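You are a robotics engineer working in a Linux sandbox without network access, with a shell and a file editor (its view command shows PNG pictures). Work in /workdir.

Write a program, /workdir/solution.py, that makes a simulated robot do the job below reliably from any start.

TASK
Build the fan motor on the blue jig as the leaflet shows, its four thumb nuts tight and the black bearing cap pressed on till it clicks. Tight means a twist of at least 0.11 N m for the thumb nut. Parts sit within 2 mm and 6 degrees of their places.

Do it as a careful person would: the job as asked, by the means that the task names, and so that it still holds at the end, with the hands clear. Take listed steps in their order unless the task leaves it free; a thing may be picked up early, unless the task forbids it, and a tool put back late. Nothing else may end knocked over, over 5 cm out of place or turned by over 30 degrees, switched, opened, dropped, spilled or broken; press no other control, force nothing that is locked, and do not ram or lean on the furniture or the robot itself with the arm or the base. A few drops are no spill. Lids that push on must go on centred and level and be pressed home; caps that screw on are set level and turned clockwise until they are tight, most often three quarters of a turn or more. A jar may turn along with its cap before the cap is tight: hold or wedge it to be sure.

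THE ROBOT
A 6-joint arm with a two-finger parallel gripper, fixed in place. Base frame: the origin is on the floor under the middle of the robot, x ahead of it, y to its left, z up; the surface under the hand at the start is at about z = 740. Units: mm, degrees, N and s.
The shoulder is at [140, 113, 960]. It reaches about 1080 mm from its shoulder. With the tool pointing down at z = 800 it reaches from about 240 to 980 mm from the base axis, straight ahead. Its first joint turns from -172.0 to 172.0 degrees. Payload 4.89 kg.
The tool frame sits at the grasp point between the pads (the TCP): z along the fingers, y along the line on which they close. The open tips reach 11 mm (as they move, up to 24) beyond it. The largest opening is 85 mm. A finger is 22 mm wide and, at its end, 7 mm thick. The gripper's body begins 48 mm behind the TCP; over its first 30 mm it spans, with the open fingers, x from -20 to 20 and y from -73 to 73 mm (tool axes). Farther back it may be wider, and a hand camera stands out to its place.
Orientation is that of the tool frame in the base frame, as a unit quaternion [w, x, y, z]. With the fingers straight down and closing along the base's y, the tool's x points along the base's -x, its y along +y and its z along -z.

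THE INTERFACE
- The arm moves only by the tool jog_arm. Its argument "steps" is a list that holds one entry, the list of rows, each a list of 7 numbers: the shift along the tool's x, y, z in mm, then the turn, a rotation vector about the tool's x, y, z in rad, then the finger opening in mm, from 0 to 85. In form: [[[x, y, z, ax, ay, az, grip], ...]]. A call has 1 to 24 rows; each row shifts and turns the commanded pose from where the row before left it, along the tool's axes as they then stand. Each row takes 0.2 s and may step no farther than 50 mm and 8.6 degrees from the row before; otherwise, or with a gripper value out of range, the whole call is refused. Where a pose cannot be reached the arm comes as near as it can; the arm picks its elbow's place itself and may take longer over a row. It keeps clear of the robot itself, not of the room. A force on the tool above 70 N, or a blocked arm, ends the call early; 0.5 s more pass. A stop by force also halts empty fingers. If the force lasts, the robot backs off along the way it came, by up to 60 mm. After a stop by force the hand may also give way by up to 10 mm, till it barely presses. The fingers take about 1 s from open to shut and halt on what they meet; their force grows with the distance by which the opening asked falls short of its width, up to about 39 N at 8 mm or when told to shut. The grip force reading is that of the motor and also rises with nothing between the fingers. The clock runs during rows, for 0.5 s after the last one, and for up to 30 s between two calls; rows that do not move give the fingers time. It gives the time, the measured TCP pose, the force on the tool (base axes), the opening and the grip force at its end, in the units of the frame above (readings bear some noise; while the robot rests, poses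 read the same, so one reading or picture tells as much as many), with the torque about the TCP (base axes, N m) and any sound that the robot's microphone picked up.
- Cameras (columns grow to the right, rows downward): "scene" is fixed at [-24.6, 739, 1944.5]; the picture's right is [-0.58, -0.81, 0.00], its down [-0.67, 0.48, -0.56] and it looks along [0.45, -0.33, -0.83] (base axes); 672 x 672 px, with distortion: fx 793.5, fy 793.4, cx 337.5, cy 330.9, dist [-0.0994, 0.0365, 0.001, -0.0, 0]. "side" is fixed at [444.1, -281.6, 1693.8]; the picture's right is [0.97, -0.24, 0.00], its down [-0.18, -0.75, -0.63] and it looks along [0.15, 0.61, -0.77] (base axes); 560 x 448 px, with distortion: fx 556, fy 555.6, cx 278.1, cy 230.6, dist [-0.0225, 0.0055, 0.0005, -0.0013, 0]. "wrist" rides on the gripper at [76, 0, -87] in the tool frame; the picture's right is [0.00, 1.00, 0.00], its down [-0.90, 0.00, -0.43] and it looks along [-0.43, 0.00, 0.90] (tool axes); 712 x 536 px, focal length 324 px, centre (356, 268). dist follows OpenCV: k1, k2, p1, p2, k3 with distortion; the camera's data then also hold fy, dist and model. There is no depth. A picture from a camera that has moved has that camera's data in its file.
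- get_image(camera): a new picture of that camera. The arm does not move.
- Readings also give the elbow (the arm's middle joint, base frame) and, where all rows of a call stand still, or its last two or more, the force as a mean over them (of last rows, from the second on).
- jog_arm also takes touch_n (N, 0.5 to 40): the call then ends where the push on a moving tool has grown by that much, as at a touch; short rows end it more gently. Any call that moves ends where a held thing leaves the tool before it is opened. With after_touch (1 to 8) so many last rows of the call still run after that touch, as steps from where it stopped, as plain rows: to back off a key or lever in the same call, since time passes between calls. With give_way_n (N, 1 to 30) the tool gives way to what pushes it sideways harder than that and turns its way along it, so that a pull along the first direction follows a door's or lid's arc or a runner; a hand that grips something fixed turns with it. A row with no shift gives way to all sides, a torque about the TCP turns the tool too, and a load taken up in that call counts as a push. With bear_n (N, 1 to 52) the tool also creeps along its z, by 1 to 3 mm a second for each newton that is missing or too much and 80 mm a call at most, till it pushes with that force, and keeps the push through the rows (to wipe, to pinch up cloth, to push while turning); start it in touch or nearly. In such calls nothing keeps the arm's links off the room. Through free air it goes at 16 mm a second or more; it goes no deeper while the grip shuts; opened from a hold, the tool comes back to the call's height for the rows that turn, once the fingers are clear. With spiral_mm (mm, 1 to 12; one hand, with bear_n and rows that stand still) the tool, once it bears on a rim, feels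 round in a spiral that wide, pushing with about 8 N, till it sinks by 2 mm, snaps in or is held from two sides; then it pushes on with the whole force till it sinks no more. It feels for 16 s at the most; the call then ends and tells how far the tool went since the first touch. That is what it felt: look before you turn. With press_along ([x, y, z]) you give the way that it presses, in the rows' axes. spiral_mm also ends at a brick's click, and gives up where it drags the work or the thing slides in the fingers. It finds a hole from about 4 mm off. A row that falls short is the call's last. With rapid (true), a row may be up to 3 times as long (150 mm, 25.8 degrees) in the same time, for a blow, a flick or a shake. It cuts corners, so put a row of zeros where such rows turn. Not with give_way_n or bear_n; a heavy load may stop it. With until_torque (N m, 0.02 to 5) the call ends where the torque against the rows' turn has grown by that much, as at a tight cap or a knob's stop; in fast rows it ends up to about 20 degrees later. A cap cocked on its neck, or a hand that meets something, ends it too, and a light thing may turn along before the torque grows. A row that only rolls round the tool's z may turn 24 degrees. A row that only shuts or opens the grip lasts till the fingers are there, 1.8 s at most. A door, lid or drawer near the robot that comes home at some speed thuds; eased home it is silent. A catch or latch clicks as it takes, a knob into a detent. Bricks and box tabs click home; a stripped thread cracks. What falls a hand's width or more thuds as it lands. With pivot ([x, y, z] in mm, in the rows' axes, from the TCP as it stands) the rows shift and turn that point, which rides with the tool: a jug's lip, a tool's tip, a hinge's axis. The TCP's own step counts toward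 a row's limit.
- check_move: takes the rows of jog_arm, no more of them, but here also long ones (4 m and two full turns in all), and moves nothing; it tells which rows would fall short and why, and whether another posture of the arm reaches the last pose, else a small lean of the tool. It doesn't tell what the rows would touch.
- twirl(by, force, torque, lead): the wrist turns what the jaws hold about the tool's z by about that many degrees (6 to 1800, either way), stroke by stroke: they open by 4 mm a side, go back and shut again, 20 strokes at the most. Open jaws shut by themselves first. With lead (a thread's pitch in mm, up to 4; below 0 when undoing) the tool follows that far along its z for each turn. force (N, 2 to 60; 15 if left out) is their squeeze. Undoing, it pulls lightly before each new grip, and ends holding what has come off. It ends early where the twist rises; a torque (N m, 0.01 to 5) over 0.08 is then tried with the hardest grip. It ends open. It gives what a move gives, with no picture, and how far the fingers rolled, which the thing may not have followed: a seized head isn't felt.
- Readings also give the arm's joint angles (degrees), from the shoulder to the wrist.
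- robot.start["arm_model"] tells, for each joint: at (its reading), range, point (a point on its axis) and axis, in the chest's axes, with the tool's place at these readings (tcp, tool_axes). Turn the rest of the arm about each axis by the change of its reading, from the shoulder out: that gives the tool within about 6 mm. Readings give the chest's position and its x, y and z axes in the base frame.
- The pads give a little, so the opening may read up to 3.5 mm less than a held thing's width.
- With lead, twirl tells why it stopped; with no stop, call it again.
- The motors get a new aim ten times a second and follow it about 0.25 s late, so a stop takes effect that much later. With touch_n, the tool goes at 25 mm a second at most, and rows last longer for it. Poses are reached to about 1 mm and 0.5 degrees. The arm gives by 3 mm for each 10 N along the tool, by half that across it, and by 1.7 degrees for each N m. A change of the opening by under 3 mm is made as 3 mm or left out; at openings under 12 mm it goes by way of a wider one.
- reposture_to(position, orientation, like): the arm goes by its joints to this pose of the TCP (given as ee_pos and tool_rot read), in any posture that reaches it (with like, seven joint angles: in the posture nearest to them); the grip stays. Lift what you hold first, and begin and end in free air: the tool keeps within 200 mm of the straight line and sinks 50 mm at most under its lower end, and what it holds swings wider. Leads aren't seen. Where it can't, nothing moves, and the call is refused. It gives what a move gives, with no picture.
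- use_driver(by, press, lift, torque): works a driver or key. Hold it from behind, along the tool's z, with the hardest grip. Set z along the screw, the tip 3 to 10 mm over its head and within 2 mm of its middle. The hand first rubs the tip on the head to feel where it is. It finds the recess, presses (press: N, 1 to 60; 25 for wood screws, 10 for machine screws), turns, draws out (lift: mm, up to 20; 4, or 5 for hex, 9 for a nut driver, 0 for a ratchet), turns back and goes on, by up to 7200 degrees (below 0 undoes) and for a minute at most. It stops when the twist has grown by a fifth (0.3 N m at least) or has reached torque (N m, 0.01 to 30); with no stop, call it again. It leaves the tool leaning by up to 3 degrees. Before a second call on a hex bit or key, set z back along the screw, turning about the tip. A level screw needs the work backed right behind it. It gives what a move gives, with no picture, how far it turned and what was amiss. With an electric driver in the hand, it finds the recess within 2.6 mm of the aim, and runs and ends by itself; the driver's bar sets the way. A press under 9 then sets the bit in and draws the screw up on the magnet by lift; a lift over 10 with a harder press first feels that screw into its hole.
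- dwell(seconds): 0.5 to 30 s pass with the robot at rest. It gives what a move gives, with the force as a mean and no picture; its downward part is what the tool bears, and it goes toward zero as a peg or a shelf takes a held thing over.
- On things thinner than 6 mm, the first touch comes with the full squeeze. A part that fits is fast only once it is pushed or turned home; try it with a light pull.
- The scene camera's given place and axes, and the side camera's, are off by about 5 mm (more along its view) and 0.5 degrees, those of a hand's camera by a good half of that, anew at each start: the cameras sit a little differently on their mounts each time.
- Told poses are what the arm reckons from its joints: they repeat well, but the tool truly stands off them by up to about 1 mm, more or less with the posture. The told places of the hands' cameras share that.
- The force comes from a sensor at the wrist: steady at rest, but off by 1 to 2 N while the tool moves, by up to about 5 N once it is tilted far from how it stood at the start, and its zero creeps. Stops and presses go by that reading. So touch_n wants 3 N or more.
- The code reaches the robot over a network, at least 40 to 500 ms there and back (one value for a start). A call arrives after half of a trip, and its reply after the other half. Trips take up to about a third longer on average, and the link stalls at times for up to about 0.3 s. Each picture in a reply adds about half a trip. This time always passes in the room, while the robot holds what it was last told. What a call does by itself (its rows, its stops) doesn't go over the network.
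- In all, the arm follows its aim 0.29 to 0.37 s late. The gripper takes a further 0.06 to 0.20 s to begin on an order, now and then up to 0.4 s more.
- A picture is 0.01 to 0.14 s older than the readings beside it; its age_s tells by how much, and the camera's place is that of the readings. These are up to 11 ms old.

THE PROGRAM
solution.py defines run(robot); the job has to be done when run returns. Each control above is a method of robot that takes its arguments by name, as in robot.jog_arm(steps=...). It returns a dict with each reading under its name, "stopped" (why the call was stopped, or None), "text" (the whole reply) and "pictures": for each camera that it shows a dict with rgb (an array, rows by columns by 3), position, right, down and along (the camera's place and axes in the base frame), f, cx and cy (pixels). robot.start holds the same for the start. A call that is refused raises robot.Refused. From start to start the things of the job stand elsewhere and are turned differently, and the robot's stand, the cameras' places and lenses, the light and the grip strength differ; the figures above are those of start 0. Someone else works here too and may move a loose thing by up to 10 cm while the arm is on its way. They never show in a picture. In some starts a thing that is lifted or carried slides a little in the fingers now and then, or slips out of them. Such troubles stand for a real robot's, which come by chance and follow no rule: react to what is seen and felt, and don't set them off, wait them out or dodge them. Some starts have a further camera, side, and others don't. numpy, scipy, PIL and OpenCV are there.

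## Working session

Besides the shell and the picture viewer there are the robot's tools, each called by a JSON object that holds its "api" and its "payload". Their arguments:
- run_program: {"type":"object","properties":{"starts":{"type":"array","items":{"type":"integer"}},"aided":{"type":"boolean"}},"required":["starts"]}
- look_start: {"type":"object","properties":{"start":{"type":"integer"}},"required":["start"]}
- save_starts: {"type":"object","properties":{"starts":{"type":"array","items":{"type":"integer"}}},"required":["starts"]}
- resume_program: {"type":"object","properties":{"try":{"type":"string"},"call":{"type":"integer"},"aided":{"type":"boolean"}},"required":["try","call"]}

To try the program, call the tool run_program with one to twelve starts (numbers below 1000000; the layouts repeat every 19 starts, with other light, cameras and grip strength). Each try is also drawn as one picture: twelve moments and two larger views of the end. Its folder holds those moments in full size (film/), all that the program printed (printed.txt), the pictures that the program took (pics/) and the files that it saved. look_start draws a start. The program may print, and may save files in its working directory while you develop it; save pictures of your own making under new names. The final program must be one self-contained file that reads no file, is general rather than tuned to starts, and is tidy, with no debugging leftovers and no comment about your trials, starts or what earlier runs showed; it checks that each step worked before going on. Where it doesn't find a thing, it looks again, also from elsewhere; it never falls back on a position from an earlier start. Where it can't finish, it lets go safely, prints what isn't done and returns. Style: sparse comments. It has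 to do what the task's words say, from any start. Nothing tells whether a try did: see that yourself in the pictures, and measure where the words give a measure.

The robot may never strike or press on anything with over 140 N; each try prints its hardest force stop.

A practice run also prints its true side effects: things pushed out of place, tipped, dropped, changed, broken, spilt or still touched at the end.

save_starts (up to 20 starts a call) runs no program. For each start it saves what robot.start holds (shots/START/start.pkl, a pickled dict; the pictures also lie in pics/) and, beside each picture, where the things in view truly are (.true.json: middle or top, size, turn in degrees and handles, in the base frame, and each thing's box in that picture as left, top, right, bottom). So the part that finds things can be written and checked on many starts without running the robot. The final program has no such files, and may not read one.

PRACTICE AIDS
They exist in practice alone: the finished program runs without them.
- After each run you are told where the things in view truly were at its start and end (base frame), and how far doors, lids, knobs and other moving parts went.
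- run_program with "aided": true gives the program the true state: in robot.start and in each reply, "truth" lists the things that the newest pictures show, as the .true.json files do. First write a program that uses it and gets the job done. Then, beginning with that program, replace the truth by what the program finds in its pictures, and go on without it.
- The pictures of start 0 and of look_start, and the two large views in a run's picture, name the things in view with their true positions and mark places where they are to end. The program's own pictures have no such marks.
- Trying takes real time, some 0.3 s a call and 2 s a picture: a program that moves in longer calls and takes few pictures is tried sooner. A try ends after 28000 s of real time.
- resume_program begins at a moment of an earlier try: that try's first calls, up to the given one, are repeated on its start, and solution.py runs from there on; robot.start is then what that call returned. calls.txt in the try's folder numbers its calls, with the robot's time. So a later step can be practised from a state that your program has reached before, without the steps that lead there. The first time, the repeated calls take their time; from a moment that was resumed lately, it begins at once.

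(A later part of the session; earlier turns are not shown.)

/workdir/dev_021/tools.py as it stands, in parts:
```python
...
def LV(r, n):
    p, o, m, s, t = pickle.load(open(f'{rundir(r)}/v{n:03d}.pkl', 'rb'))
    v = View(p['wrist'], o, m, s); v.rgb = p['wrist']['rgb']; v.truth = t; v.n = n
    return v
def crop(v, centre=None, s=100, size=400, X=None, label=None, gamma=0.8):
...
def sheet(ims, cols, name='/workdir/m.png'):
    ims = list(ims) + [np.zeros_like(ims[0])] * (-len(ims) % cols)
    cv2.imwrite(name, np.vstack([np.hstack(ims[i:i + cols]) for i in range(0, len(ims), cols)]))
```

```bash
cd /workdir; grep -A1 -E "^#(63|65|67) " runs/022_start14/calls.log | cut -c1-700; grep -h "gripped" runs/02[012]*/log.txt | awk '{print $4}' | sort -n | awk '{a[int($1/4)*4]++} END {for (k in a) print k, a[k]}' | sort -n; grep -n "gripped" runs/02[012]*/log.txt | awk '$4>26' | cut -c1-150; grep -n "in hand" runs/02[012]*/log.txt | awk '$7>26' | cut -c1-150; grep -n -B2 "LOST" runs/022*/log.txt | cut -c1-170
```

```text
#63 jog_arm {'steps': [[[-0.05, 0.03, 12.05, 0.0, -0.0, 0.0, 32.0]]], 'touch_n': 6}
   t: 85.4 | ee_pos: [790.1, 132.7, 779.7] | tool_rot: [0.0, -0.001, 1.0, 0.001] | force: [-0.1, -0.3, 0.6] | wrist_torque: [0.05, 0.0, 0.02] | gripper_width: 31.7 | grasp_force: 0.0 | joint angles: [-0.1, 47.0, 0.0, 78.6, 125.6, 89.9, -0.3] | elbow: [371.2, 6.0, 1250.0] | joints allow a turn about the tool's z of: [170.0, -170.0] | chest position: [-0.1, 0.1, 959.9] | chest axes: [[1.0, 0.0, 0.0], [0.0, 1.0, 0.0], [0.0, 0.0, 1.0]]
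--
#65 jog_arm {'steps': [[[0.0, 0.0, 0.0, 0.0, 0.0, 0.0, 0.0]]]}
   t: 87.2 | ee_pos: [790.1, 132.8, 779.9] | tool_rot: [0.0, -0.001, 1.0, 0.001] | force: [0.2, 0.2, 0.7] | mean force: [0.09, -0.07, 0.42] | wrist_torque: [0.0, 0.04, 0.01] | gripper_width: 18.0 | grasp_force: 42.1 | joint angles: [-0.1, 47.0, 0.0, 78.6, 125.6, 89.9, -0.3] | elbow: [371.2, 6.0, 1250.0] | joints allow a turn about the tool's z of: [170.0, -170.0] | chest position: [-0.1, 0.1, 959.9] | chest axes: [[1.0, 0.0, 0.0], [0.0, 1.0, 0.0], [0.0, 0.0, 1.0]]
--
#67 jog_arm {'steps': [[[0.0, -0.0, -15.55, 0.0, -0.0, 0.0, 0.0], [0.0, -0.0, -15.55, 0.0, -0.0, -0.0, 0.0], [-2.92, 19.6, 0.0, 0.0, -0.0, 0.0, 0.0], [-2.92, 19.6, 0.0, 0.0, 0.0, -0.0, 0.0], [-2.92, 19.6, 0.0, 0.0, 0.0, 0.0, 0.0]]]}
   t: 89.1 | ee_pos: [798.7, 191.3, 810.3] | tool_rot: [0.0, -0.001, 1.0, -0.001] | force: [0.4, -0.1, -0.2] | wrist_torque: [0.03, 0.04, 0.01] | gripper_width: 0.0 | grasp_force: 25.1 | joint angles: [4.4, 47.2, 0.0, 72.8, 119.9, 90.1, 4.3] | elbow: [371.0, 31.1, 1249.1] | joints allow a turn about the tool's z of: [170.0, -180.0] | chest position: [-0.1, -0.0, 959.9] | chest axes: [[1.0, -0.0002, 0.0], [0.0002, 1.0, 0.0], [0.0, 0.0, 1.0]] | stopped in row 5: the held thing left the tool; the commanded pose is now the measured one
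0 29
4 1
12 1
16 10
20 28
24 1
28 52
32 19
36 25
40 21
44 11
runs/020_start0/log.txt:7:<23>  gripped 57.9 37.3 [-1.26  0.04 26.76] 0.55
runs/020_start0/log.txt:24:<55>  gripped 18.0 38.7 [-0.11 -0.01 36.29] 0.55
runs/020_start0/log.txt:32:<70>  gripped 57.9 38.3 [ 1.01 -0.25 30.16] 0.54
runs/020_start0/log.txt:49:<97>  gripped 7.5 38.2 [ 0.47  0.39 79.03] 0.84
runs/020_start0/log.txt:57:<113>  gripped 14.7 38.9 [ 0.3  -0.01 27.24] 0.46
runs/020_start0/log.txt:86:<150>  gripped 57.9 37.7 [ 0.88  0.02 25.84] 0.9
runs/020_start0/log.txt:95:<166>  gripped 18.9 38.9 [ 0.14  0.05 31.49] 0.66
runs/020_start13/log.txt:7:<23>  gripped 58.0 29.3 [-0.74  0.26 26.85] 0.54
runs/020_start13/log.txt:23:<54>  gripped 18.0 29.9 [-0.13 -0.01 36.41] 0.63
runs/020_start13/log.txt:31:<69>  gripped 58.0 29.8 [ 1.75 -0.36 30.5 ] 0.43
runs/020_start13/log.txt:36:<81>  gripped 58.0 29.6 [ 0.4   0.04 30.28] 0.54
runs/020_start5/log.txt:7:<23>  gripped 58.0 36.6 [-0.08  0.16 27.19] 0.55
runs/020_start5/log.txt:25:<57>  gripped 18.0 37.3 [-0.37  0.02 35.98] 0.66
runs/020_start5/log.txt:33:<72>  gripped 58.0 36.8 [ 2.29 -0.05 30.32] 0.46
runs/020_start5/log.txt:38:<84>  gripped 58.0 37.7 [-0.05 -0.06 30.23] 0.56
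runs/020_start5/log.txt:47:<100>  gripped 7.8 37.7 [ 0.76 -0.1  78.27] 0.84
runs/020_start5/log.txt:55:<116>  gripped 15.2 37.6 [ 0.09  0.02 26.78] 0.58
runs/020_start5/log.txt:64:<131>  gripped 58.0 37.0 [ 3.38 -0.08 25.01] 0.77
runs/020_start5/log.txt:69:<143>  gripped 58.0 37.2 [-0.54 -0.08 25.72] 0.89
runs/020_start5/log.txt:79:<160>  gripped 18.9 38.4 [-0.26 -0.04 31.48] 0.69
runs/020_start5/log.txt:100:<192>  gripped 18.9 38.1 [ 0.55 -0.08 31.92] 0.68
runs/020_start5/log.txt:123:<227>  gripped 18.9 37.7 [ 0.46 -0.06 31.99] 0.57
runs/020_start5/log.txt:143:<258>  gripped 18.9 38.0 [ 1.14  0.06 31.91] 0.63
runs/020_start7/log.txt:7:<23>  gripped 58.0 32.0 [-0.51  0.41 27.05] 0.58
runs/020_start7/log.txt:23:<54>  gripped 17.9 31.8 [ 0.14  0.04 36.13] 0.72
runs/020_start7/log.txt:32:<71>  gripped 58.0 31.5 [-0.69 -0.43 29.31] 0.54
runs/020_start7/log.txt:53:<104>  gripped 7.5 31.1 [-0.83  0.06 78.92] 0.82
runs/020_start7/log.txt:61:<119>  gripped 14.8 31.8 [-0.25  0.06 26.66] 0.67
runs/021_start13/log.txt:8:<35>  gripped 58.0 29.4 [-0.17  0.1  26.63] 0.55
runs/021_start13/log.txt:24:<65>  gripped 18.0 30.0 [-0.19  0.14 36.86] 0.63
runs/021_start13/log.txt:32:<80>  gripped 58.0 29.7 [ 1.95 -0.33 30.18] 0.43
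runs/021_start13/log.txt:37:<92>  gripped 58.0 29.0 [-0.21 -0.04 30.12] 0.51
runs/021_start13/log.txt:45:<107>  gripped 7.5 29.9 [ 0.09  0.1  79.22] 0.83
runs/021_start13/log.txt:53:<122>  gripped 14.8 29.8 [-0.03 -0.13 27.35] 0.54
runs/021_start13/log.txt:62:<137>  gripped 58.0 29.6 [ 3.98 -0.07 25.36] 0.81
runs/021_start13/log.txt:67:<149>  gripped 58.0 29.2 [-0.21 -0.08 25.43] 0.88
runs/021_start13/log.txt:78:<167>  gripped 18.8 30.2 [-0.37  0.02 31.31] 0.68
runs/021_start13/log.txt:86:<183>  gripped 18.8 29.9 [ 0.6  -0.   31.45] 0.64
runs/021_start13/log.txt:94:<199>  gripped 18.8 30.1 [ 0.21  0.02 31.51] 0.58
runs/021_start13/log.txt:102:<215>  gripped 18.8 30.2 [ 0.24  0.04 31.77] 0.59
runs/021_start13/log.txt:119:<247>  gripped 18.0 30.2 [-0.53  0.01 36.64] 0.62
runs/021_start13/log.txt:128:<262>  gripped 32.5 29.7 [ 0.25  0.05 30.25] 0.62
runs/021_start14/log.txt:7:<23>  gripped 58.0 40.6 [-1.29  0.29 27.15] 0.58
runs/021_start14/log.txt:23:<55>  gripped 18.0 41.9 [-0.68 -0.08 36.25] 0.6
runs/021_start14/log.txt:32:<72>  gripped 58.0 41.6 [ 0.38  0.27 30.63] 0.64
runs/021_start14/log.txt:41:<88>  gripped 7.6 42.2 [-1.16  0.21 79.73] 0.8
runs/021_start14/log.txt:49:<103>  gripped 14.8 42.1 [-0.73  0.07 27.07] 0.55
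runs/021_start14/log.txt:58:<118>  gripped 58.0 41.5 [ 4.49  0.04 25.24] 0.72
runs/021_start14/log.txt:63:<130>  gripped 58.0 40.7 [-0.27  0.   26.68] 0.89
runs/021_start15/log.txt:7:<23>  gripped 58.0 31.0 [-0.74 -0.1  27.01] 0.56
runs/021_start15/log.txt:23:<53>  gripped 18.0 32.1 [-0.41  0.17 36.21] 0.6
runs/021_start15/log.txt:32:<69>  gripped 58.0 31.7 [ 0.06  0.17 29.82] 0.59
runs/021_start15/log.txt:42:<86>  gripped 7.6 31.8 [-0.19 -0.1  79.17] 0.82
runs/021_start15/log.txt:50:<101>  gripped 14.8 31.7 [-1.06 -0.03 27.18] 0.54
runs/021_start15/log.txt:59:<117>  gripped 58.0 31.7 [ 0.08  0.02 25.86] 0.9
runs/021_start15/log.txt:64:<129>  gripped 58.0 30.4 [-0.37  0.05 25.98] 0.9
runs/021_start15/log.txt:75:<146>  gripped 18.7 31.5 [-0.09  0.05 31.89] 0.69
runs/021_start15/log.txt:83:<162>  gripped 18.7 31.8 [-0.03  0.2  31.81] 0.62
runs/021_start15/log.txt:91:<178>  gripped 18.7 32.3 [-0.09 -0.01 31.63] 0.63
runs/021_start15/log.txt:99:<195>  gripped 18.7 32.1 [-0.36  0.15 31.55] 0.59
runs/021_start17/log.txt:7:<23>  gripped 58.0 39.9 [-0.24  0.21 26.23] 0.59
runs/021_start17/log.txt:23:<54>  gripped 18.1 42.1 [ 0.15  0.11 36.18] 0.55
runs/021_start17/log.txt:31:<69>  gripped 58.0 41.2 [ 0.71 -0.21 30.27] 0.57
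runs/021_start17/log.txt:39:<84>  gripped 7.6 41.5 [-0.12  0.11 79.25] 0.79
runs/021_start17/log.txt:47:<99>  gripped 14.8 42.1 [-0.74 -0.02 26.7 ] 0.52
runs/021_start17/log.txt:56:<114>  gripped 58.0 41.1 [ 0.33 -0.06 25.58] 0.89
runs/021_start17/log.txt:65:<129>  gripped 18.8 41.6 [ 0.26  0.16 31.41] 0.64
runs/021_start17/log.txt:73:<145>  gripped 18.8 41.7 [ 0.19 -0.08 31.37] 0.61
runs/021_start17/log.txt:81:<161>  gripped 18.8 42.1 [ 0.53 -0.05 31.43] 0.6
runs/021_start17/log.txt:89:<177>  gripped 18.8 42.0 [ 0.   -0.01 31.35] 0.55
runs/021_start17/log.txt:109:<216>  gripped 18.1 41.7 [-0.24 -0.03 36.69] 0.51
runs/021_start17/log.txt:118:<232>  gripped 32.5 41.6 [ 0.56  0.05 30.25] 0.65
runs/021_start2/log.txt:7:<23>  gripped 58.0 33.7 [-0.74  0.03 26.6 ] 0.66
runs/021_start2/log.txt:23:<54>  gripped 18.0 33.8 [-0.04  0.17 36.58] 0.62
runs/021_start2/log.txt:32:<70>  gripped 58.0 33.1 [ 0.29 -0.19 31.28] 0.66
runs/021_start2/log.txt:40:<85>  gripped 7.6 33.9 [-0.23 -0.02 79.2 ] 0.84
runs/021_start2/log.txt:48:<101>  gripped 15.2 33.4 [-0.82 -0.01 26.87] 0.56
runs/021_start2/log.txt:57:<117>  gripped 58.0 32.9 [-0.46 -0.08 26.01] 0.93
runs/021_start2/log.txt:67:<133>  gripped 18.8 34.3 [-0.17  0.01 31.76] 0.68
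runs/021_start2/log.txt:75:<149>  gripped 18.8 33.5 [ 0.14  0.14 31.06] 0.66
runs/021_start2/log.txt:83:<165>  gripped 18.8 33.8 [ 0.38  0.   31.22] 0.66
runs/021_start2/log.txt:93:<183>  gripped 18.8 34.0 [ 0.5  -0.   30.36] 0.64
runs/021_start2/log.txt:111:<216>  gripped 18.0 33.8 [ 0.3   0.1  36.29] 0.65
runs/021_start2/log.txt:120:<231>  gripped 32.4 33.8 [-0.03 -0.04 30.06] 0.69
runs/021_start6/log.txt:7:<23>  gripped 58.0 31.2 [-1.28  0.23 26.79] 0.51
runs/021_start6/log.txt:24:<55>  gripped 18.0 32.6 [-0.47 -0.09 36.67] 0.72
runs/021_start6/log.txt:32:<70>  gripped 58.0 31.9 [ 0.06 -0.13 30.61] 0.63
runs/021_start6/log.txt:40:<86>  gripped 7.6 31.5 [ 0.05  0.01 79.6 ] 0.89
runs/021_start6/log.txt:48:<101>  gripped 15.2 31.7 [-0.93  0.03 27.15] 0.6
runs/021_start6/log.txt:57:<117>  gripped 58.0 31.7 [ 0.37 -0.08 26.04] 0.87
runs/021_start6/log.txt:68:<135>  gripped 18.8 32.4 [ 0.46 -0.08 31.82] 0.64
runs/021_start6/log.txt:79:<158>  gripped 18.8 32.1 [ 0.41 -0.04 31.21] 0.68
runs/021_start6/log.txt:87:<174>  gripped 18.8 31.9 [-0.07 -0.15 31.72] 0.66
runs/021_start6/log.txt:95:<190>  gripped 18.8 31.7 [ 0.04 -0.1  31.34] 0.66
runs/021_start8/log.txt:7:<23>  gripped 58.0 31.0 [-0.74  0.18 26.79] 0.55
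runs/021_start8/log.txt:23:<53>  gripped 18.0 30.2 [-0.69 -0.08 36.58] 0.69
runs/021_start8/log.txt:32:<70>  gripped 58.0 29.8 [-0.18 -0.02 30.16] 0.62
runs/021_start8/log.txt:41:<86>  gripped 7.6 30.6 [-0.32 -0.2  79.03] 0.88
runs/021_start8/log.txt:49:<101>  gripped 14.8 30.5 [-0.54 -0.   27.28] 0.65
runs/021_start8/log.txt:58:<116>  gripped 58.0 30.4 [ 2.22 -0.04 25.49] 0.78
runs/021_start8/log.txt:63:<128>  gripped 58.0 30.5 [-0.86 -0.08 25.97] 0.86
runs/021_start8/log.txt:72:<143>  gripped 18.8 30.8 [-0.02  0.06 31.12] 0.68
runs/021_start8/log.txt:80:<159>  gripped 18.8 31.2 [-0.75 -0.03 32.12] 0.65
runs/021_start8/log.txt:88:<176>  gripped 18.8 30.6 [-0.09  0.03 31.35] 0.67
runs/021_start8/log.txt:96:<192>  gripped 18.8 31.1 [ 0.34 -0.04 31.1 ] 0.64
runs/021_start9/log.txt:7:<23>  gripped 58.1 43.7 [-1.11  0.16 26.78] 0.62
runs/021_start9/log.txt:23:<53>  gripped 18.0 44.7 [ 0.33  0.05 36.15] 0.6
runs/021_start9/log.txt:31:<68>  gripped 58.1 44.3 [-0.06 -0.03 30.54] 0.62
runs/021_start9/log.txt:39:<83>  gripped 7.5 45.0 [ 0.37  0.06 79.18] 0.85
runs/021_start9/log.txt:47:<99>  gripped 15.3 44.8 [-0.91  0.11 26.67] 0.53
runs/021_start9/log.txt:56:<114>  gripped 58.1 44.1 [ 0.22 -0.06 25.57] 0.92
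runs/021_start9/log.txt:65:<130>  gripped 19.0 45.0 [ 0.03  0.03 31.53] 0.67
runs/021_start9/log.txt:73:<146>  gripped 18.7 45.3 [-0.11  0.07 31.5 ] 0.64
runs/021_start9/log.txt:81:<163>  gripped 18.7 45.4 [ 0.04 -0.09 31.68] 0.6
runs/021_start9/log.txt:89:<179>  gripped 18.7 45.0 [ 0.66 -0.08 31.25] 0.64
runs/021_start9/log.txt:106:<211>  gripped 18.0 44.8 [ 0.24 -0.03 35.98] 0.58
runs/021_start9/log.txt:115:<226>  gripped 32.3 45.0 [-0.02  0.02 30.61] 0.67
runs/022_start14/log.txt:8:<25>  gripped 58.0 41.3 [-0.53  0.25 27.31] 0.57
runs/022_start14/log.txt:35:<66>  gripped 18.0 42.1 [-0.79 -0.1  36.37] 0.6
runs/022_start5/log.txt:8:<25>  gripped 58.0 36.5 [-0.72  0.15 27.73] 0.53
runs/022_start5/log.txt:34:<66>  gripped 18.0 37.8 [-0.24 -0.12 37.12] 0.66
runs/022_start5/log.txt:48:<88>  gripped 58.0 37.3 [ 0.76 -0.19 23.52] 0.48
runs/022_start5/log.txt:55:<102>  gripped 58.0 36.6 [ 0.27  0.1  23.73] 0.51
runs/022_start5/log.txt:70:<124>  gripped 7.8 38.0 [-0.5   0.05 79.24] 0.85
runs/022_start6/log.txt:8:<25>  gripped 58.0 31.7 [-1.07  0.15 26.77] 0.56
runs/022_start6/log.txt:35:<66>  gripped 18.0 31.9 [-0.51 -0.04 36.26] 0.7
runs/022_start6/log.txt:49:<87>  gripped 58.0 31.9 [ 0.6  -0.04 22.8 ] 0.53
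runs/022_start6/log.txt:62:<107>  gripped 7.6 31.6 [-0.46 -0.12 79.71] 0.89
runs/020_start0/log.txt:8:<25>  in hand -1.75 0.35 57.9 38.5 [true [742.0, 365.0] foot 118.5 yaw -90.0 tilt 0]
runs/020_start0/log.txt:25:<57>  in hand -0.5 0.72 18.0 39.0 [true [740.0, 364.0] foot 108.5 yaw -91.0 tilt 0]
runs/020_start0/log.txt:33:<72>  in hand 0.0 0.55 57.9 38.8 [true [740.0, 365.0] foot 114.5 yaw -91.0 tilt 0]
runs/020_start0/log.txt:37:<78>  in hand -0.25 0.54 57.9 38.1 [true [740.0, 364.0] foot 114.5 yaw -90.0 tilt 0]
runs/020_start0/log.txt:41:<83>  in hand -7.25 0.58 57.9 38.4 [true [740.0, 365.0] foot 108.5 yaw -91.0 tilt 1]
runs/020_start0/log.txt:50:<99>  in hand -0.75 0.7 7.5 39.2 [true [740.0, 363.0] foot 80.5 yaw -91.0 tilt 0]
runs/020_start0/log.txt:58:<115>  in hand -0.5 0.63 14.7 38.7 [true [739.0, 364.0] foot 127.5 yaw -91.0 tilt 0]
runs/020_start0/log.txt:63:<120>  in hand -0.25 0.62 14.7 38.6 [true [739.0, 365.0] foot 124.5 yaw -92.0 tilt 0]
runs/020_start0/log.txt:68:<126>  in hand 0.0 0.64 14.7 39.1 [true [739.0, 366.0] foot 123.5 yaw -90.0 tilt 1]
runs/020_start0/log.txt:73:<131>  in hand -0.25 0.63 14.7 39.1 [true [739.0, 366.0] foot 123.5 yaw -89.0 tilt 0]
runs/020_start0/log.txt:78:<136>  in hand 0.5 0.66 14.7 38.5 [true [738.0, 364.0] foot 125.5 yaw -115.0 tilt 0]
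runs/020_start0/log.txt:87:<152>  in hand 0.0 0.61 57.9 37.8 [true [739.0, 364.0] foot 127.5 yaw -91.0 tilt 0]
runs/020_start0/log.txt:96:<168>  in hand -0.5 0.7 18.9 38.6 [true [741.0, 365.0] foot 127.5 yaw -90.0 tilt 0]
runs/020_start13/log.txt:8:<25>  in hand 0.0 0.4 58.0 29.7 [true [892.0, 315.0] foot 119.2 yaw -90.0 tilt 0]
runs/020_start13/log.txt:24:<56>  in hand -0.5 0.76 18.0 29.8 [true [891.0, 314.0] foot 109.2 yaw -90.0 tilt 1]
runs/020_start13/log.txt:32:<71>  in hand 0.0 0.36 58.0 28.7 [true [804.0, 504.0] foot 32.2 yaw -85.0 tilt 0]
runs/020_start5/log.txt:8:<25>  in hand 0.25 0.43 58.0 36.1 [true [891.0, 314.0] foot 117.0 yaw -90.0 tilt 0]
runs/020_start5/log.txt:26:<59>  in hand -0.5 0.76 18.0 38.3 [true [892.0, 317.0] foot 108.0 yaw -89.0 tilt 1]
runs/020_start5/log.txt:34:<74>  in hand 0.0 0.41 58.0 37.5 [true [790.0, 519.0] foot 30.0 yaw -86.0 tilt 0]
runs/020_start5/log.txt:39:<86>  in hand -0.25 0.61 58.0 37.4 [true [892.0, 314.0] foot 114.0 yaw -89.0 tilt 1]
runs/020_start5/log.txt:48:<102>  in hand 0.25 0.83 7.8 37.5 [true [891.0, 315.0] foot 80.0 yaw -90.0 tilt 0]
runs/020_start5/log.txt:56:<118>  in hand -1.0 0.69 14.9 38.0 [true [891.0, 316.0] foot 126.0 yaw -90.0 tilt 1]
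runs/020_start5/log.txt:65:<133>  in hand 0.0 0.64 58.0 37.0 [true [759.0, 567.0] foot 30.0 yaw -86.0 tilt 0]
runs/020_start5/log.txt:70:<145>  in hand 0.0 0.68 58.0 36.9 [true [891.0, 315.0] foot 126.0 yaw -90.0 tilt 0]
runs/020_start5/log.txt:80:<162>  in hand -0.5 0.79 18.9 37.5 [true [892.0, 315.0] foot 127.0 yaw -90.0 tilt 0]
runs/020_start5/log.txt:101:<194>  in hand -0.5 0.76 18.9 38.1 [true [892.0, 315.0] foot 126.0 yaw -90.0 tilt 1]
runs/020_start5/log.txt:124:<229>  in hand -0.5 0.77 18.3 38.2 [true [892.0, 312.0] foot 127.0 yaw -106.0 tilt 0]
runs/020_start5/log.txt:144:<260>  in hand -0.5 0.76 18.9 37.8 [true [891.0, 313.0] foot 127.0 yaw -100.0 tilt 0]
runs/020_start7/log.txt:8:<25>  in hand 0.0 0.48 58.0 31.4 [true [891.0, 215.0] foot 118.0 yaw -90.0 tilt 0]
runs/020_start7/log.txt:24:<56>  in hand -0.5 0.84 17.9 31.9 [true [891.0, 214.0] foot 109.0 yaw -90.0 tilt 1]
< truncated lines 178-215 >
...t:65:<131>  in hand 0.0 0.76 58.0 30.9 [true [890.0, 214.0] foot 126.2 yaw -90.0 tilt 0]
runs/021_start15/log.txt:76:<148>  in hand -0.5 0.72 18.7 31.8 [true [891.0, 215.0] foot 126.2 yaw -90.0 tilt 0]
runs/021_start15/log.txt:84:<164>  in hand -0.5 0.76 18.7 30.8 [true [890.0, 215.0] foot 126.2 yaw -90.0 tilt 0]
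runs/021_start15/log.txt:92:<180>  in hand -0.5 0.74 18.7 32.1 [true [891.0, 213.0] foot 126.2 yaw -90.0 tilt 0]
runs/021_start15/log.txt:100:<197>  in hand -0.5 0.71 18.7 31.6 [true [891.0, 215.0] foot 126.2 yaw -90.0 tilt 0]
runs/021_start17/log.txt:8:<25>  in hand 0.25 0.49 58.0 40.2 [true [691.0, 214.0] foot 118.4 yaw -90.0 tilt 0]
runs/021_start17/log.txt:24:<56>  in hand -0.5 0.74 18.1 41.7 [true [691.0, 216.0] foot 108.4 yaw -90.0 tilt 0]
runs/021_start17/log.txt:32:<71>  in hand 0.0 0.57 58.0 41.7 [true [691.0, 214.0] foot 114.4 yaw -90.0 tilt 0]
runs/021_start17/log.txt:40:<86>  in hand -1.25 0.8 7.6 42.1 [true [692.0, 215.0] foot 81.4 yaw -90.0 tilt 0]
runs/021_start17/log.txt:48:<101>  in hand -0.25 0.66 14.8 41.4 [true [693.0, 216.0] foot 127.4 yaw -89.0 tilt 1]
runs/021_start17/log.txt:57:<116>  in hand 0.0 0.69 58.0 41.1 [true [693.0, 215.0] foot 126.4 yaw -90.0 tilt 0]
runs/021_start17/log.txt:66:<131>  in hand -0.5 0.78 18.8 42.1 [true [693.0, 214.0] foot 126.4 yaw -90.0 tilt 0]
runs/021_start17/log.txt:74:<147>  in hand -0.5 0.78 18.8 42.2 [true [693.0, 214.0] foot 126.4 yaw -90.0 tilt 0]
runs/021_start17/log.txt:82:<163>  in hand -0.5 0.74 18.8 41.6 [true [692.0, 215.0] foot 126.4 yaw -90.0 tilt 0]
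runs/021_start17/log.txt:90:<179>  in hand -0.5 0.71 18.8 41.4 [true [693.0, 214.0] foot 126.4 yaw -90.0 tilt 0]
runs/021_start17/log.txt:110:<218>  in hand -0.75 0.76 17.7 42.3 [true [693.0, 214.0] foot 127.4 yaw -110.0 tilt 0]
runs/021_start17/log.txt:119:<234>  in hand -0.25 0.71 32.5 41.8 [true [692.0, 215.0] foot 126.4 yaw -90.0 tilt 1]
runs/021_start2/log.txt:8:<25>  in hand 0.0 0.48 58.0 33.6 [true [742.0, 265.0] foot 118.8 yaw -90.0 tilt 0]
runs/021_start2/log.txt:24:<56>  in hand -0.75 0.77 18.0 33.8 [true [741.0, 266.0] foot 108.8 yaw -90.0 tilt 1]
runs/021_start2/log.txt:33:<72>  in hand -0.25 0.59 58.0 33.2 [true [741.0, 265.0] foot 113.8 yaw -90.0 tilt 0]
runs/021_start2/log.txt:41:<87>  in hand 0.0 0.77 7.6 33.8 [true [742.0, 264.0] foot 80.8 yaw -90.0 tilt 0]
runs/021_start2/log.txt:49:<103>  in hand -0.25 0.66 15.2 33.7 [true [743.0, 265.0] foot 127.8 yaw -90.0 tilt 2]
runs/021_start2/log.txt:58:<119>  in hand 0.0 0.72 58.0 33.5 [true [743.0, 265.0] foot 126.8 yaw -90.0 tilt 0]
runs/021_start2/log.txt:68:<135>  in hand -0.5 0.78 18.8 34.5 [true [741.0, 266.0] foot 127.8 yaw -90.0 tilt 0]
runs/021_start2/log.txt:76:<151>  in hand -0.5 0.77 18.8 34.0 [true [742.0, 265.0] foot 127.8 yaw -90.0 tilt 0]
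runs/021_start2/log.txt:84:<167>  in hand -0.5 0.76 18.8 34.0 [true [741.0, 266.0] foot 127.8 yaw -90.0 tilt 0]
runs/021_start2/log.txt:94:<185>  in hand -0.5 0.81 18.8 33.8 [true [741.0, 266.0] foot 127.8 yaw -90.0 tilt 1]
runs/021_start2/log.txt:112:<218>  in hand -0.75 0.77 18.0 33.9 [true [742.0, 267.0] foot 126.8 yaw -90.0 tilt 0]
runs/021_start2/log.txt:121:<233>  in hand -1.0 0.74 32.4 34.0 [true [742.0, 266.0] foot 126.8 yaw -90.0 tilt 1]
runs/021_start6/log.txt:8:<25>  in hand 0.5 0.46 58.0 31.7 [true [792.0, 215.0] foot 118.5 yaw -90.0 tilt 0]
runs/021_start6/log.txt:25:<57>  in hand -0.25 0.8 18.0 32.2 [true [792.0, 215.0] foot 108.5 yaw -89.0 tilt 0]
runs/021_start6/log.txt:33:<72>  in hand 0.0 0.53 58.0 31.8 [true [792.0, 215.0] foot 114.5 yaw -90.0 tilt 0]
runs/021_start6/log.txt:41:<88>  in hand 0.0 0.83 7.6 31.3 [true [792.0, 215.0] foot 80.5 yaw -89.0 tilt 0]
runs/021_start6/log.txt:49:<103>  in hand -0.25 0.75 15.2 32.2 [true [794.0, 215.0] foot 126.5 yaw -89.0 tilt 3]
runs/021_start6/log.txt:58:<119>  in hand 0.0 0.7 58.0 31.2 [true [792.0, 214.0] foot 126.5 yaw -90.0 tilt 0]
runs/021_start6/log.txt:69:<137>  in hand -0.5 0.76 18.8 31.8 [true [792.0, 214.0] foot 127.5 yaw -89.0 tilt 0]
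runs/021_start6/log.txt:80:<160>  in hand -0.25 0.72 18.8 31.9 [true [792.0, 215.0] foot 126.5 yaw -64.0 tilt 0]
runs/021_start6/log.txt:88:<176>  in hand 0.0 0.7 18.0 31.4 [true [792.0, 216.0] foot 127.5 yaw -71.0 tilt 0]
runs/021_start6/log.txt:96:<192>  in hand 0.0 0.73 18.8 31.2 [true [793.0, 215.0] foot 126.5 yaw -64.0 tilt 0]
runs/021_start8/log.txt:8:<25>  in hand 0.0 0.42 58.0 30.7 [true [892.0, 264.0] foot 118.2 yaw -90.0 tilt 0]
runs/021_start8/log.txt:24:<55>  in hand -0.5 0.78 18.0 30.7 [true [891.0, 264.0] foot 108.2 yaw -90.0 tilt 0]
runs/021_start8/log.txt:33:<72>  in hand 0.0 0.68 58.0 29.8 [true [892.0, 264.0] foot 114.2 yaw -90.0 tilt 0]
runs/021_start8/log.txt:42:<88>  in hand 0.25 0.9 7.6 31.0 [true [891.0, 265.0] foot 80.2 yaw -90.0 tilt 0]
runs/021_start8/log.txt:50:<103>  in hand 0.0 0.76 14.8 30.1 [true [891.0, 265.0] foot 127.2 yaw -90.0 tilt 1]
runs/021_start8/log.txt:59:<118>  in hand 0.0 0.61 58.0 30.7 [true [806.0, 500.0] foot 30.2 yaw -95.0 tilt 0]
runs/021_start8/log.txt:64:<130>  in hand -0.25 0.69 58.0 30.6 [true [892.0, 264.0] foot 126.2 yaw -90.0 tilt 0]
runs/021_start8/log.txt:73:<145>  in hand -0.25 0.71 18.8 31.4 [true [892.0, 265.0] foot 127.2 yaw -90.0 tilt 0]
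runs/021_start8/log.txt:81:<161>  in hand -0.25 0.72 18.8 30.5 [true [891.0, 265.0] foot 127.2 yaw -91.0 tilt 0]
runs/021_start8/log.txt:89:<178>  in hand -0.25 0.72 18.8 30.7 [true [891.0, 265.0] foot 127.2 yaw -91.0 tilt 0]
runs/021_start8/log.txt:97:<194>  in hand -0.25 0.72 18.8 31.0 [true [891.0, 265.0] foot 126.2 yaw -90.0 tilt 0]
runs/021_start9/log.txt:8:<25>  in hand -1.75 0.46 58.1 44.0 [true [842.0, 165.0] foot 118.2 yaw -90.0 tilt 0]
runs/021_start9/log.txt:24:<55>  in hand -0.5 0.76 18.0 45.1 [true [841.0, 166.0] foot 108.2 yaw -90.0 tilt 0]
runs/021_start9/log.txt:32:<70>  in hand -0.25 0.62 58.1 44.2 [true [843.0, 165.0] foot 114.2 yaw -90.0 tilt 0]
runs/021_start9/log.txt:40:<85>  in hand 0.5 0.88 7.5 45.0 [true [841.0, 165.0] foot 81.2 yaw -90.0 tilt 0]
runs/021_start9/log.txt:48:<101>  in hand -0.25 0.71 15.3 44.8 [true [843.0, 166.0] foot 128.2 yaw -90.0 tilt 3]
runs/021_start9/log.txt:57:<116>  in hand 0.0 0.73 58.1 44.3 [true [843.0, 165.0] foot 126.2 yaw -90.0 tilt 0]
runs/021_start9/log.txt:66:<132>  in hand -0.5 0.79 19.0 44.7 [true [842.0, 166.0] foot 126.2 yaw -91.0 tilt 2]
runs/021_start9/log.txt:74:<148>  in hand -0.25 0.77 18.7 44.6 [true [842.0, 167.0] foot 126.2 yaw -90.0 tilt 0]
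runs/021_start9/log.txt:82:<165>  in hand -0.5 0.79 18.7 44.9 [true [842.0, 166.0] foot 126.2 yaw -90.0 tilt 0]
runs/021_start9/log.txt:90:<181>  in hand -0.5 0.79 18.7 44.3 [true [842.0, 165.0] foot 127.2 yaw -91.0 tilt 0]
runs/021_start9/log.txt:107:<213>  in hand -0.5 0.76 18.0 44.5 [true [841.0, 166.0] foot 126.2 yaw -90.0 tilt 0]
runs/021_start9/log.txt:116:<228>  in hand -0.25 0.72 32.3 44.8 [true [843.0, 166.0] foot 126.2 yaw -90.0 tilt 0]
runs/022_start14/log.txt:10:<27>  in hand 0.25 0.48 58.0 40.8 [true [759.0, 424.0] foot 29.7 yaw -94.0 tilt 0]
runs/022_start14/log.txt:11:<29>  in hand 0.25 0.55 58.0 41.2 [true [818.0, 315.0] foot 19.7 yaw -90.0 tilt 0]
runs/022_start14/log.txt:16:<33>  in hand 0.5 0.62 58.0 40.9 [true [820.0, 315.0] foot 0.7 yaw -90.0 tilt 0]
runs/022_start5/log.txt:10:<27>  in hand 0.25 0.43 58.0 36.2 [true [767.0, 428.0] foot 17.0 yaw -86.0 tilt 0]
runs/022_start5/log.txt:11:<29>  in hand 0.25 0.53 58.0 36.1 [true [819.0, 315.0] foot 18.0 yaw -90.0 tilt 0]
runs/022_start5/log.txt:15:<33>  in hand 0.25 0.61 58.0 36.9 [true [820.0, 315.0] foot -0.0 yaw -90.0 tilt 0]
runs/022_start5/log.txt:36:<68>  in hand -0.5 0.59 18.0 38.1 [true [800.0, 191.0] foot 18.0 yaw -90.0 tilt 0]
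runs/022_start5/log.txt:37:<70>  in hand -0.5 0.67 18.0 37.8 [true [820.0, 314.0] foot 76.0 yaw -90.0 tilt 0]
runs/022_start5/log.txt:42:<75>  in hand 0.5 0.45 18.0 37.7 [true [820.0, 315.0] foot 3.0 yaw -90.0 tilt 0]
runs/022_start5/log.txt:50:<90>  in hand 0.0 0.47 58.0 37.4 [true [790.0, 519.0] foot 17.0 yaw -86.0 tilt 0]
runs/022_start5/log.txt:57:<104>  in hand 0.0 0.51 58.0 37.0 [true [802.0, 437.0] foot 17.0 yaw -86.0 tilt 0]
runs/022_start5/log.txt:58:<106>  in hand 0.0 0.55 58.0 37.1 [true [821.0, 314.0] foot 77.0 yaw -90.0 tilt 0]
runs/022_start5/log.txt:64:<111>  in hand -0.25 0.33 58.0 37.0 [true [820.0, 315.0] foot 14.0 yaw -91.0 tilt 0]
runs/022_start5/log.txt:72:<126>  in hand -0.5 0.79 7.8 37.5 [true [838.0, 191.0] foot 36.0 yaw -87.0 tilt 0]
runs/022_start5/log.txt:73:<128>  in hand -1.25 0.83 7.8 37.9 [true [820.0, 315.0] foot 93.0 yaw -89.0 tilt 0]
runs/022_start5/log.txt:77:<132>  in hand 3.25 0.61 7.8 37.7 [true [820.0, 314.0] foot 3.0 yaw -89.0 tilt 0]
runs/022_start5/log.txt:78:<135>  in hand -3.75 0.84 7.8 37.7 [true [893.0, 313.0] foot 76.0 yaw -84.0 tilt 0]
runs/022_start5/log.txt:80:<137>  in hand -0.25 0.82 7.8 37.7 [true [819.0, 315.0] foot 94.0 yaw -84.0 tilt 0]
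runs/022_start5/log.txt:84:<141>  in hand 3.0 0.59 7.8 38.2 [true [821.0, 314.0] foot 3.0 yaw -84.0 tilt 0]
runs/022_start5/log.txt:85:<144>  in hand -3.0 0.84 7.8 38.1 [true [893.0, 313.0] foot 76.0 yaw -84.0 tilt 0]
runs/022_start5/log.txt:87:<146>  in hand 0.0 0.82 7.8 37.2 [true [820.0, 313.0] foot 94.0 yaw -84.0 tilt 0]
runs/022_start5/log.txt:91:<149>  in hand 3.75 0.62 7.8 38.2 [true [820.0, 314.0] foot 3.0 yaw -84.0 tilt 0]
runs/022_start5/log.txt:92:<152>  in hand -3.75 0.84 7.8 37.9 [true [893.0, 312.0] foot 76.0 yaw -84.0 tilt 0]
runs/022_start5/log.txt:94:<154>  in hand -0.25 0.83 7.8 37.3 [true [821.0, 314.0] foot 94.0 yaw -83.0 tilt 0]
runs/022_start5/log.txt:98:<157>  in hand 3.75 0.68 7.8 37.9 [true [821.0, 314.0] foot 3.0 yaw -83.0 tilt 0]
runs/022_start5/log.txt:99:<160>  in hand -3.75 0.84 7.8 37.5 [true [893.0, 312.0] foot 76.0 yaw -83.0 tilt 0]
runs/022_start5/log.txt:101:<162>  in hand -0.25 0.82 7.8 37.7 [true [819.0, 315.0] foot 94.0 yaw -83.0 tilt 0]
runs/022_start5/log.txt:105:<165>  in hand 5.0 0.62 7.8 37.9 [true [820.0, 314.0] foot 3.0 yaw -83.0 tilt 0]
runs/022_start5/log.txt:106:<168>  in hand -5.25 0.84 7.8 38.1 [true [893.0, 313.0] foot 75.0 yaw -83.0 tilt 0]
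runs/022_start5/log.txt:108:<170>  in hand 0.25 0.82 7.8 37.4 [true [820.0, 313.0] foot 94.0 yaw -83.0 tilt 0]
runs/022_start5/log.txt:112:<173>  in hand 4.25 0.6 7.8 37.8 [true [820.0, 313.0] foot 3.0 yaw -83.0 tilt 0]
runs/022_start5/log.txt:113:<176>  in hand -4.0 0.84 7.8 37.7 [true [892.0, 313.0] foot 76.0 yaw -83.0 tilt 0]
runs/022_start5/log.txt:115:<178>  in hand 0.25 0.83 7.8 38.3 [true [820.0, 314.0] foot 94.0 yaw -82.0 tilt 1]
runs/022_start5/log.txt:119:<181>  in hand 4.25 0.69 7.8 37.8 [true [820.0, 314.0] foot 3.0 yaw -82.0 tilt 1]
runs/022_start5/log.txt:120:<184>  in hand -4.0 0.84 7.8 37.9 [true [893.0, 313.0] foot 75.0 yaw -81.0 tilt 1]
runs/022_start5/log.txt:122:<186>  in hand 0.0 0.82 7.8 37.9 [true [818.0, 313.0] foot 93.0 yaw -81.0 tilt 1]
runs/022_start5/log.txt:126:<189>  in hand 4.25 0.63 7.8 37.8 [true [819.0, 314.0] foot 3.0 yaw -81.0 tilt 1]
runs/022_start6/log.txt:10:<27>  in hand 0.0 0.47 58.0 31.3 [true [667.0, 329.0] foot 29.5 yaw -93.0 tilt 0]
runs/022_start6/log.txt:11:<29>  in hand 0.0 0.52 58.0 31.1 [true [719.0, 215.0] foot 19.5 yaw -90.0 tilt 0]
runs/022_start6/log.txt:16:<33>  in hand 0.0 0.6 58.0 31.5 [true [720.0, 215.0] foot 0.5 yaw -90.0 tilt 0]
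runs/022_start6/log.txt:37:<68>  in hand -0.25 0.74 18.0 31.4 [true [701.0, 91.0] foot 17.5 yaw -89.0 tilt 0]
runs/022_start6/log.txt:38:<70>  in hand -0.25 0.77 18.0 31.7 [true [719.0, 214.0] foot 77.5 yaw -89.0 tilt 0]
runs/022_start6/log.txt:43:<74>  in hand -0.25 0.51 18.0 31.7 [true [720.0, 214.0] foot 3.5 yaw -89.0 tilt 0]
runs/022_start6/log.txt:51:<89>  in hand 0.25 0.55 58.0 31.3 [true [733.0, 339.0] foot 16.5 yaw -93.0 tilt 0]
runs/022_start6/log.txt:52:<91>  in hand 0.0 0.57 58.0 31.1 [true [720.0, 214.0] foot 77.5 yaw -90.0 tilt 0]
runs/022_start6/log.txt:56:<94>  in hand 0.0 0.27 58.0 31.6 [true [720.0, 215.0] foot 14.5 yaw -90.0 tilt 0]
runs/022_start6/log.txt:64:<109>  in hand 0.5 0.88 7.6 32.4 [true [737.0, 91.0] foot 38.5 yaw -89.0 tilt 0]
runs/022_start6/log.txt:65:<111>  in hand 0.5 0.85 7.6 31.5 [true [720.0, 214.0] foot 95.5 yaw -89.0 tilt 0]
runs/022_start6/log.txt:69:<115>  in hand 4.5 0.69 7.6 31.9 [true [720.0, 215.0] foot 3.5 yaw -89.0 tilt 0]
runs/022_start6/log.txt:70:<118>  in hand -4.0 0.82 7.6 31.6 [true [793.0, 214.0] foot 76.5 yaw -89.0 tilt 0]
runs/022_start6/log.txt:72:<120>  in hand 0.0 0.84 7.6 31.9 [true [720.0, 215.0] foot 94.5 yaw -89.0 tilt 0]
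runs/022_start6/log.txt:76:<123>  in hand 4.5 0.69 7.6 31.6 [true [720.0, 215.0] foot 3.5 yaw -89.0 tilt 0]
runs/022_start6/log.txt:77:<126>  in hand -4.75 0.82 7.6 32.3 [true [793.0, 214.0] foot 75.5 yaw -89.0 tilt 0]
runs/022_start6/log.txt:79:<128>  in hand 0.0 0.84 7.6 32.2 [true [720.0, 214.0] foot 94.5 yaw -89.0 tilt 0]
runs/022_start6/log.txt:83:<132>  in hand 4.75 0.69 7.6 31.8 [true [720.0, 214.0] foot 3.5 yaw -89.0 tilt 0]
runs/022_start6/log.txt:84:<135>  in hand -4.75 0.83 7.6 31.6 [true [793.0, 214.0] foot 75.5 yaw -89.0 tilt 0]
runs/022_start6/log.txt:86:<137>  in hand 0.0 0.84 7.6 31.7 [true [721.0, 215.0] foot 94.5 yaw -89.0 tilt 0]
runs/022_start6/log.txt:90:<140>  in hand 3.25 0.66 7.6 32.0 [true [721.0, 215.0] foot 3.5 yaw -89.0 tilt 1]
runs/022_start6/log.txt:91:<143>  in hand -4.5 0.83 7.6 31.6 [true [792.0, 214.0] foot 77.5 yaw -89.0 tilt 1]
runs/022_start6/log.txt:93:<145>  in hand 1.25 0.84 7.6 31.7 [true [719.0, 214.0] foot 96.5 yaw -89.0 tilt 1]
runs/022_start6/log.txt:97:<149>  in hand 6.5 0.67 7.6 32.0 [true [720.0, 215.0] foot 3.5 yaw -89.0 tilt 0]
runs/022_start6/log.txt:98:<152>  in hand -5.25 0.84 7.6 31.6 [true [793.0, 214.0] foot 75.5 yaw -89.0 tilt 1]
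runs/022_start6/log.txt:100:<154>  in hand 0.0 0.84 7.6 31.9 [true [720.0, 214.0] foot 94.5 yaw -89.0 tilt 1]
runs/022_start6/log.txt:104:<158>  in hand 3.5 0.64 7.6 31.4 [true [721.0, 215.0] foot 3.5 yaw -89.0 tilt 1]
runs/022_start6/log.txt:105:<161>  in hand -4.75 0.83 7.6 31.4 [true [793.0, 214.0] foot 76.5 yaw -89.0 tilt 1]
runs/022_start6/log.txt:107:<163>  in hand 1.25 0.83 7.6 31.7 [true [720.0, 215.0] foot 95.5 yaw -89.0 tilt 1]
runs/022_start6/log.txt:111:<166>  in hand 4.75 0.7 7.6 31.8 [true [721.0, 215.0] foot 3.5 yaw -89.0 tilt 1]
runs/022_start6/log.txt:112:<169>  in hand -4.75 0.82 7.6 31.8 [true [792.0, 214.0] foot 76.5 yaw -89.0 tilt 1]
runs/022_start6/log.txt:114:<171>  in hand 1.25 0.83 7.6 31.1 [true [719.0, 214.0] foot 96.5 yaw -89.0 tilt 1]
runs/022_start6/log.txt:118:<174>  in hand 6.25 0.72 7.6 32.0 [true [719.0, 214.0] foot 3.5 yaw -89.0 tilt 1]
runs/022_start14/log.txt-37-  go stop stopped in row 5: the held thing left the tool; the commanded pose is  [-0.28 -0.41 -0.66]
runs/022_start14/log.txt-38-<68>  in hand -18.0 0.02 0.0 25.1 [true [795.0, 166.0] foot -17.3 yaw -114.0 tilt 53]
runs/022_start14/log.txt:39:  LOST [798.7 191.3 810.3]  [true [795.0, 166.0] foot -17.3 yaw -114.0 tilt 53]
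```

```bash
cd /workdir; cat > dev/x7.py <<'E'
exec(open('dev/tools.py').read())
ims = []
for n in (64, 66, 68): ims.append(crop(LV('022s14', n), None, 90, 400))
for n in (72, 76, 79): ims.append(crop(LV('022s14', n), [795, 166, 752], 40 if n < 79 else 90, 400))
sheet(ims, 3)
E
python3 dev/x7.py
```

```text
(no output)
```

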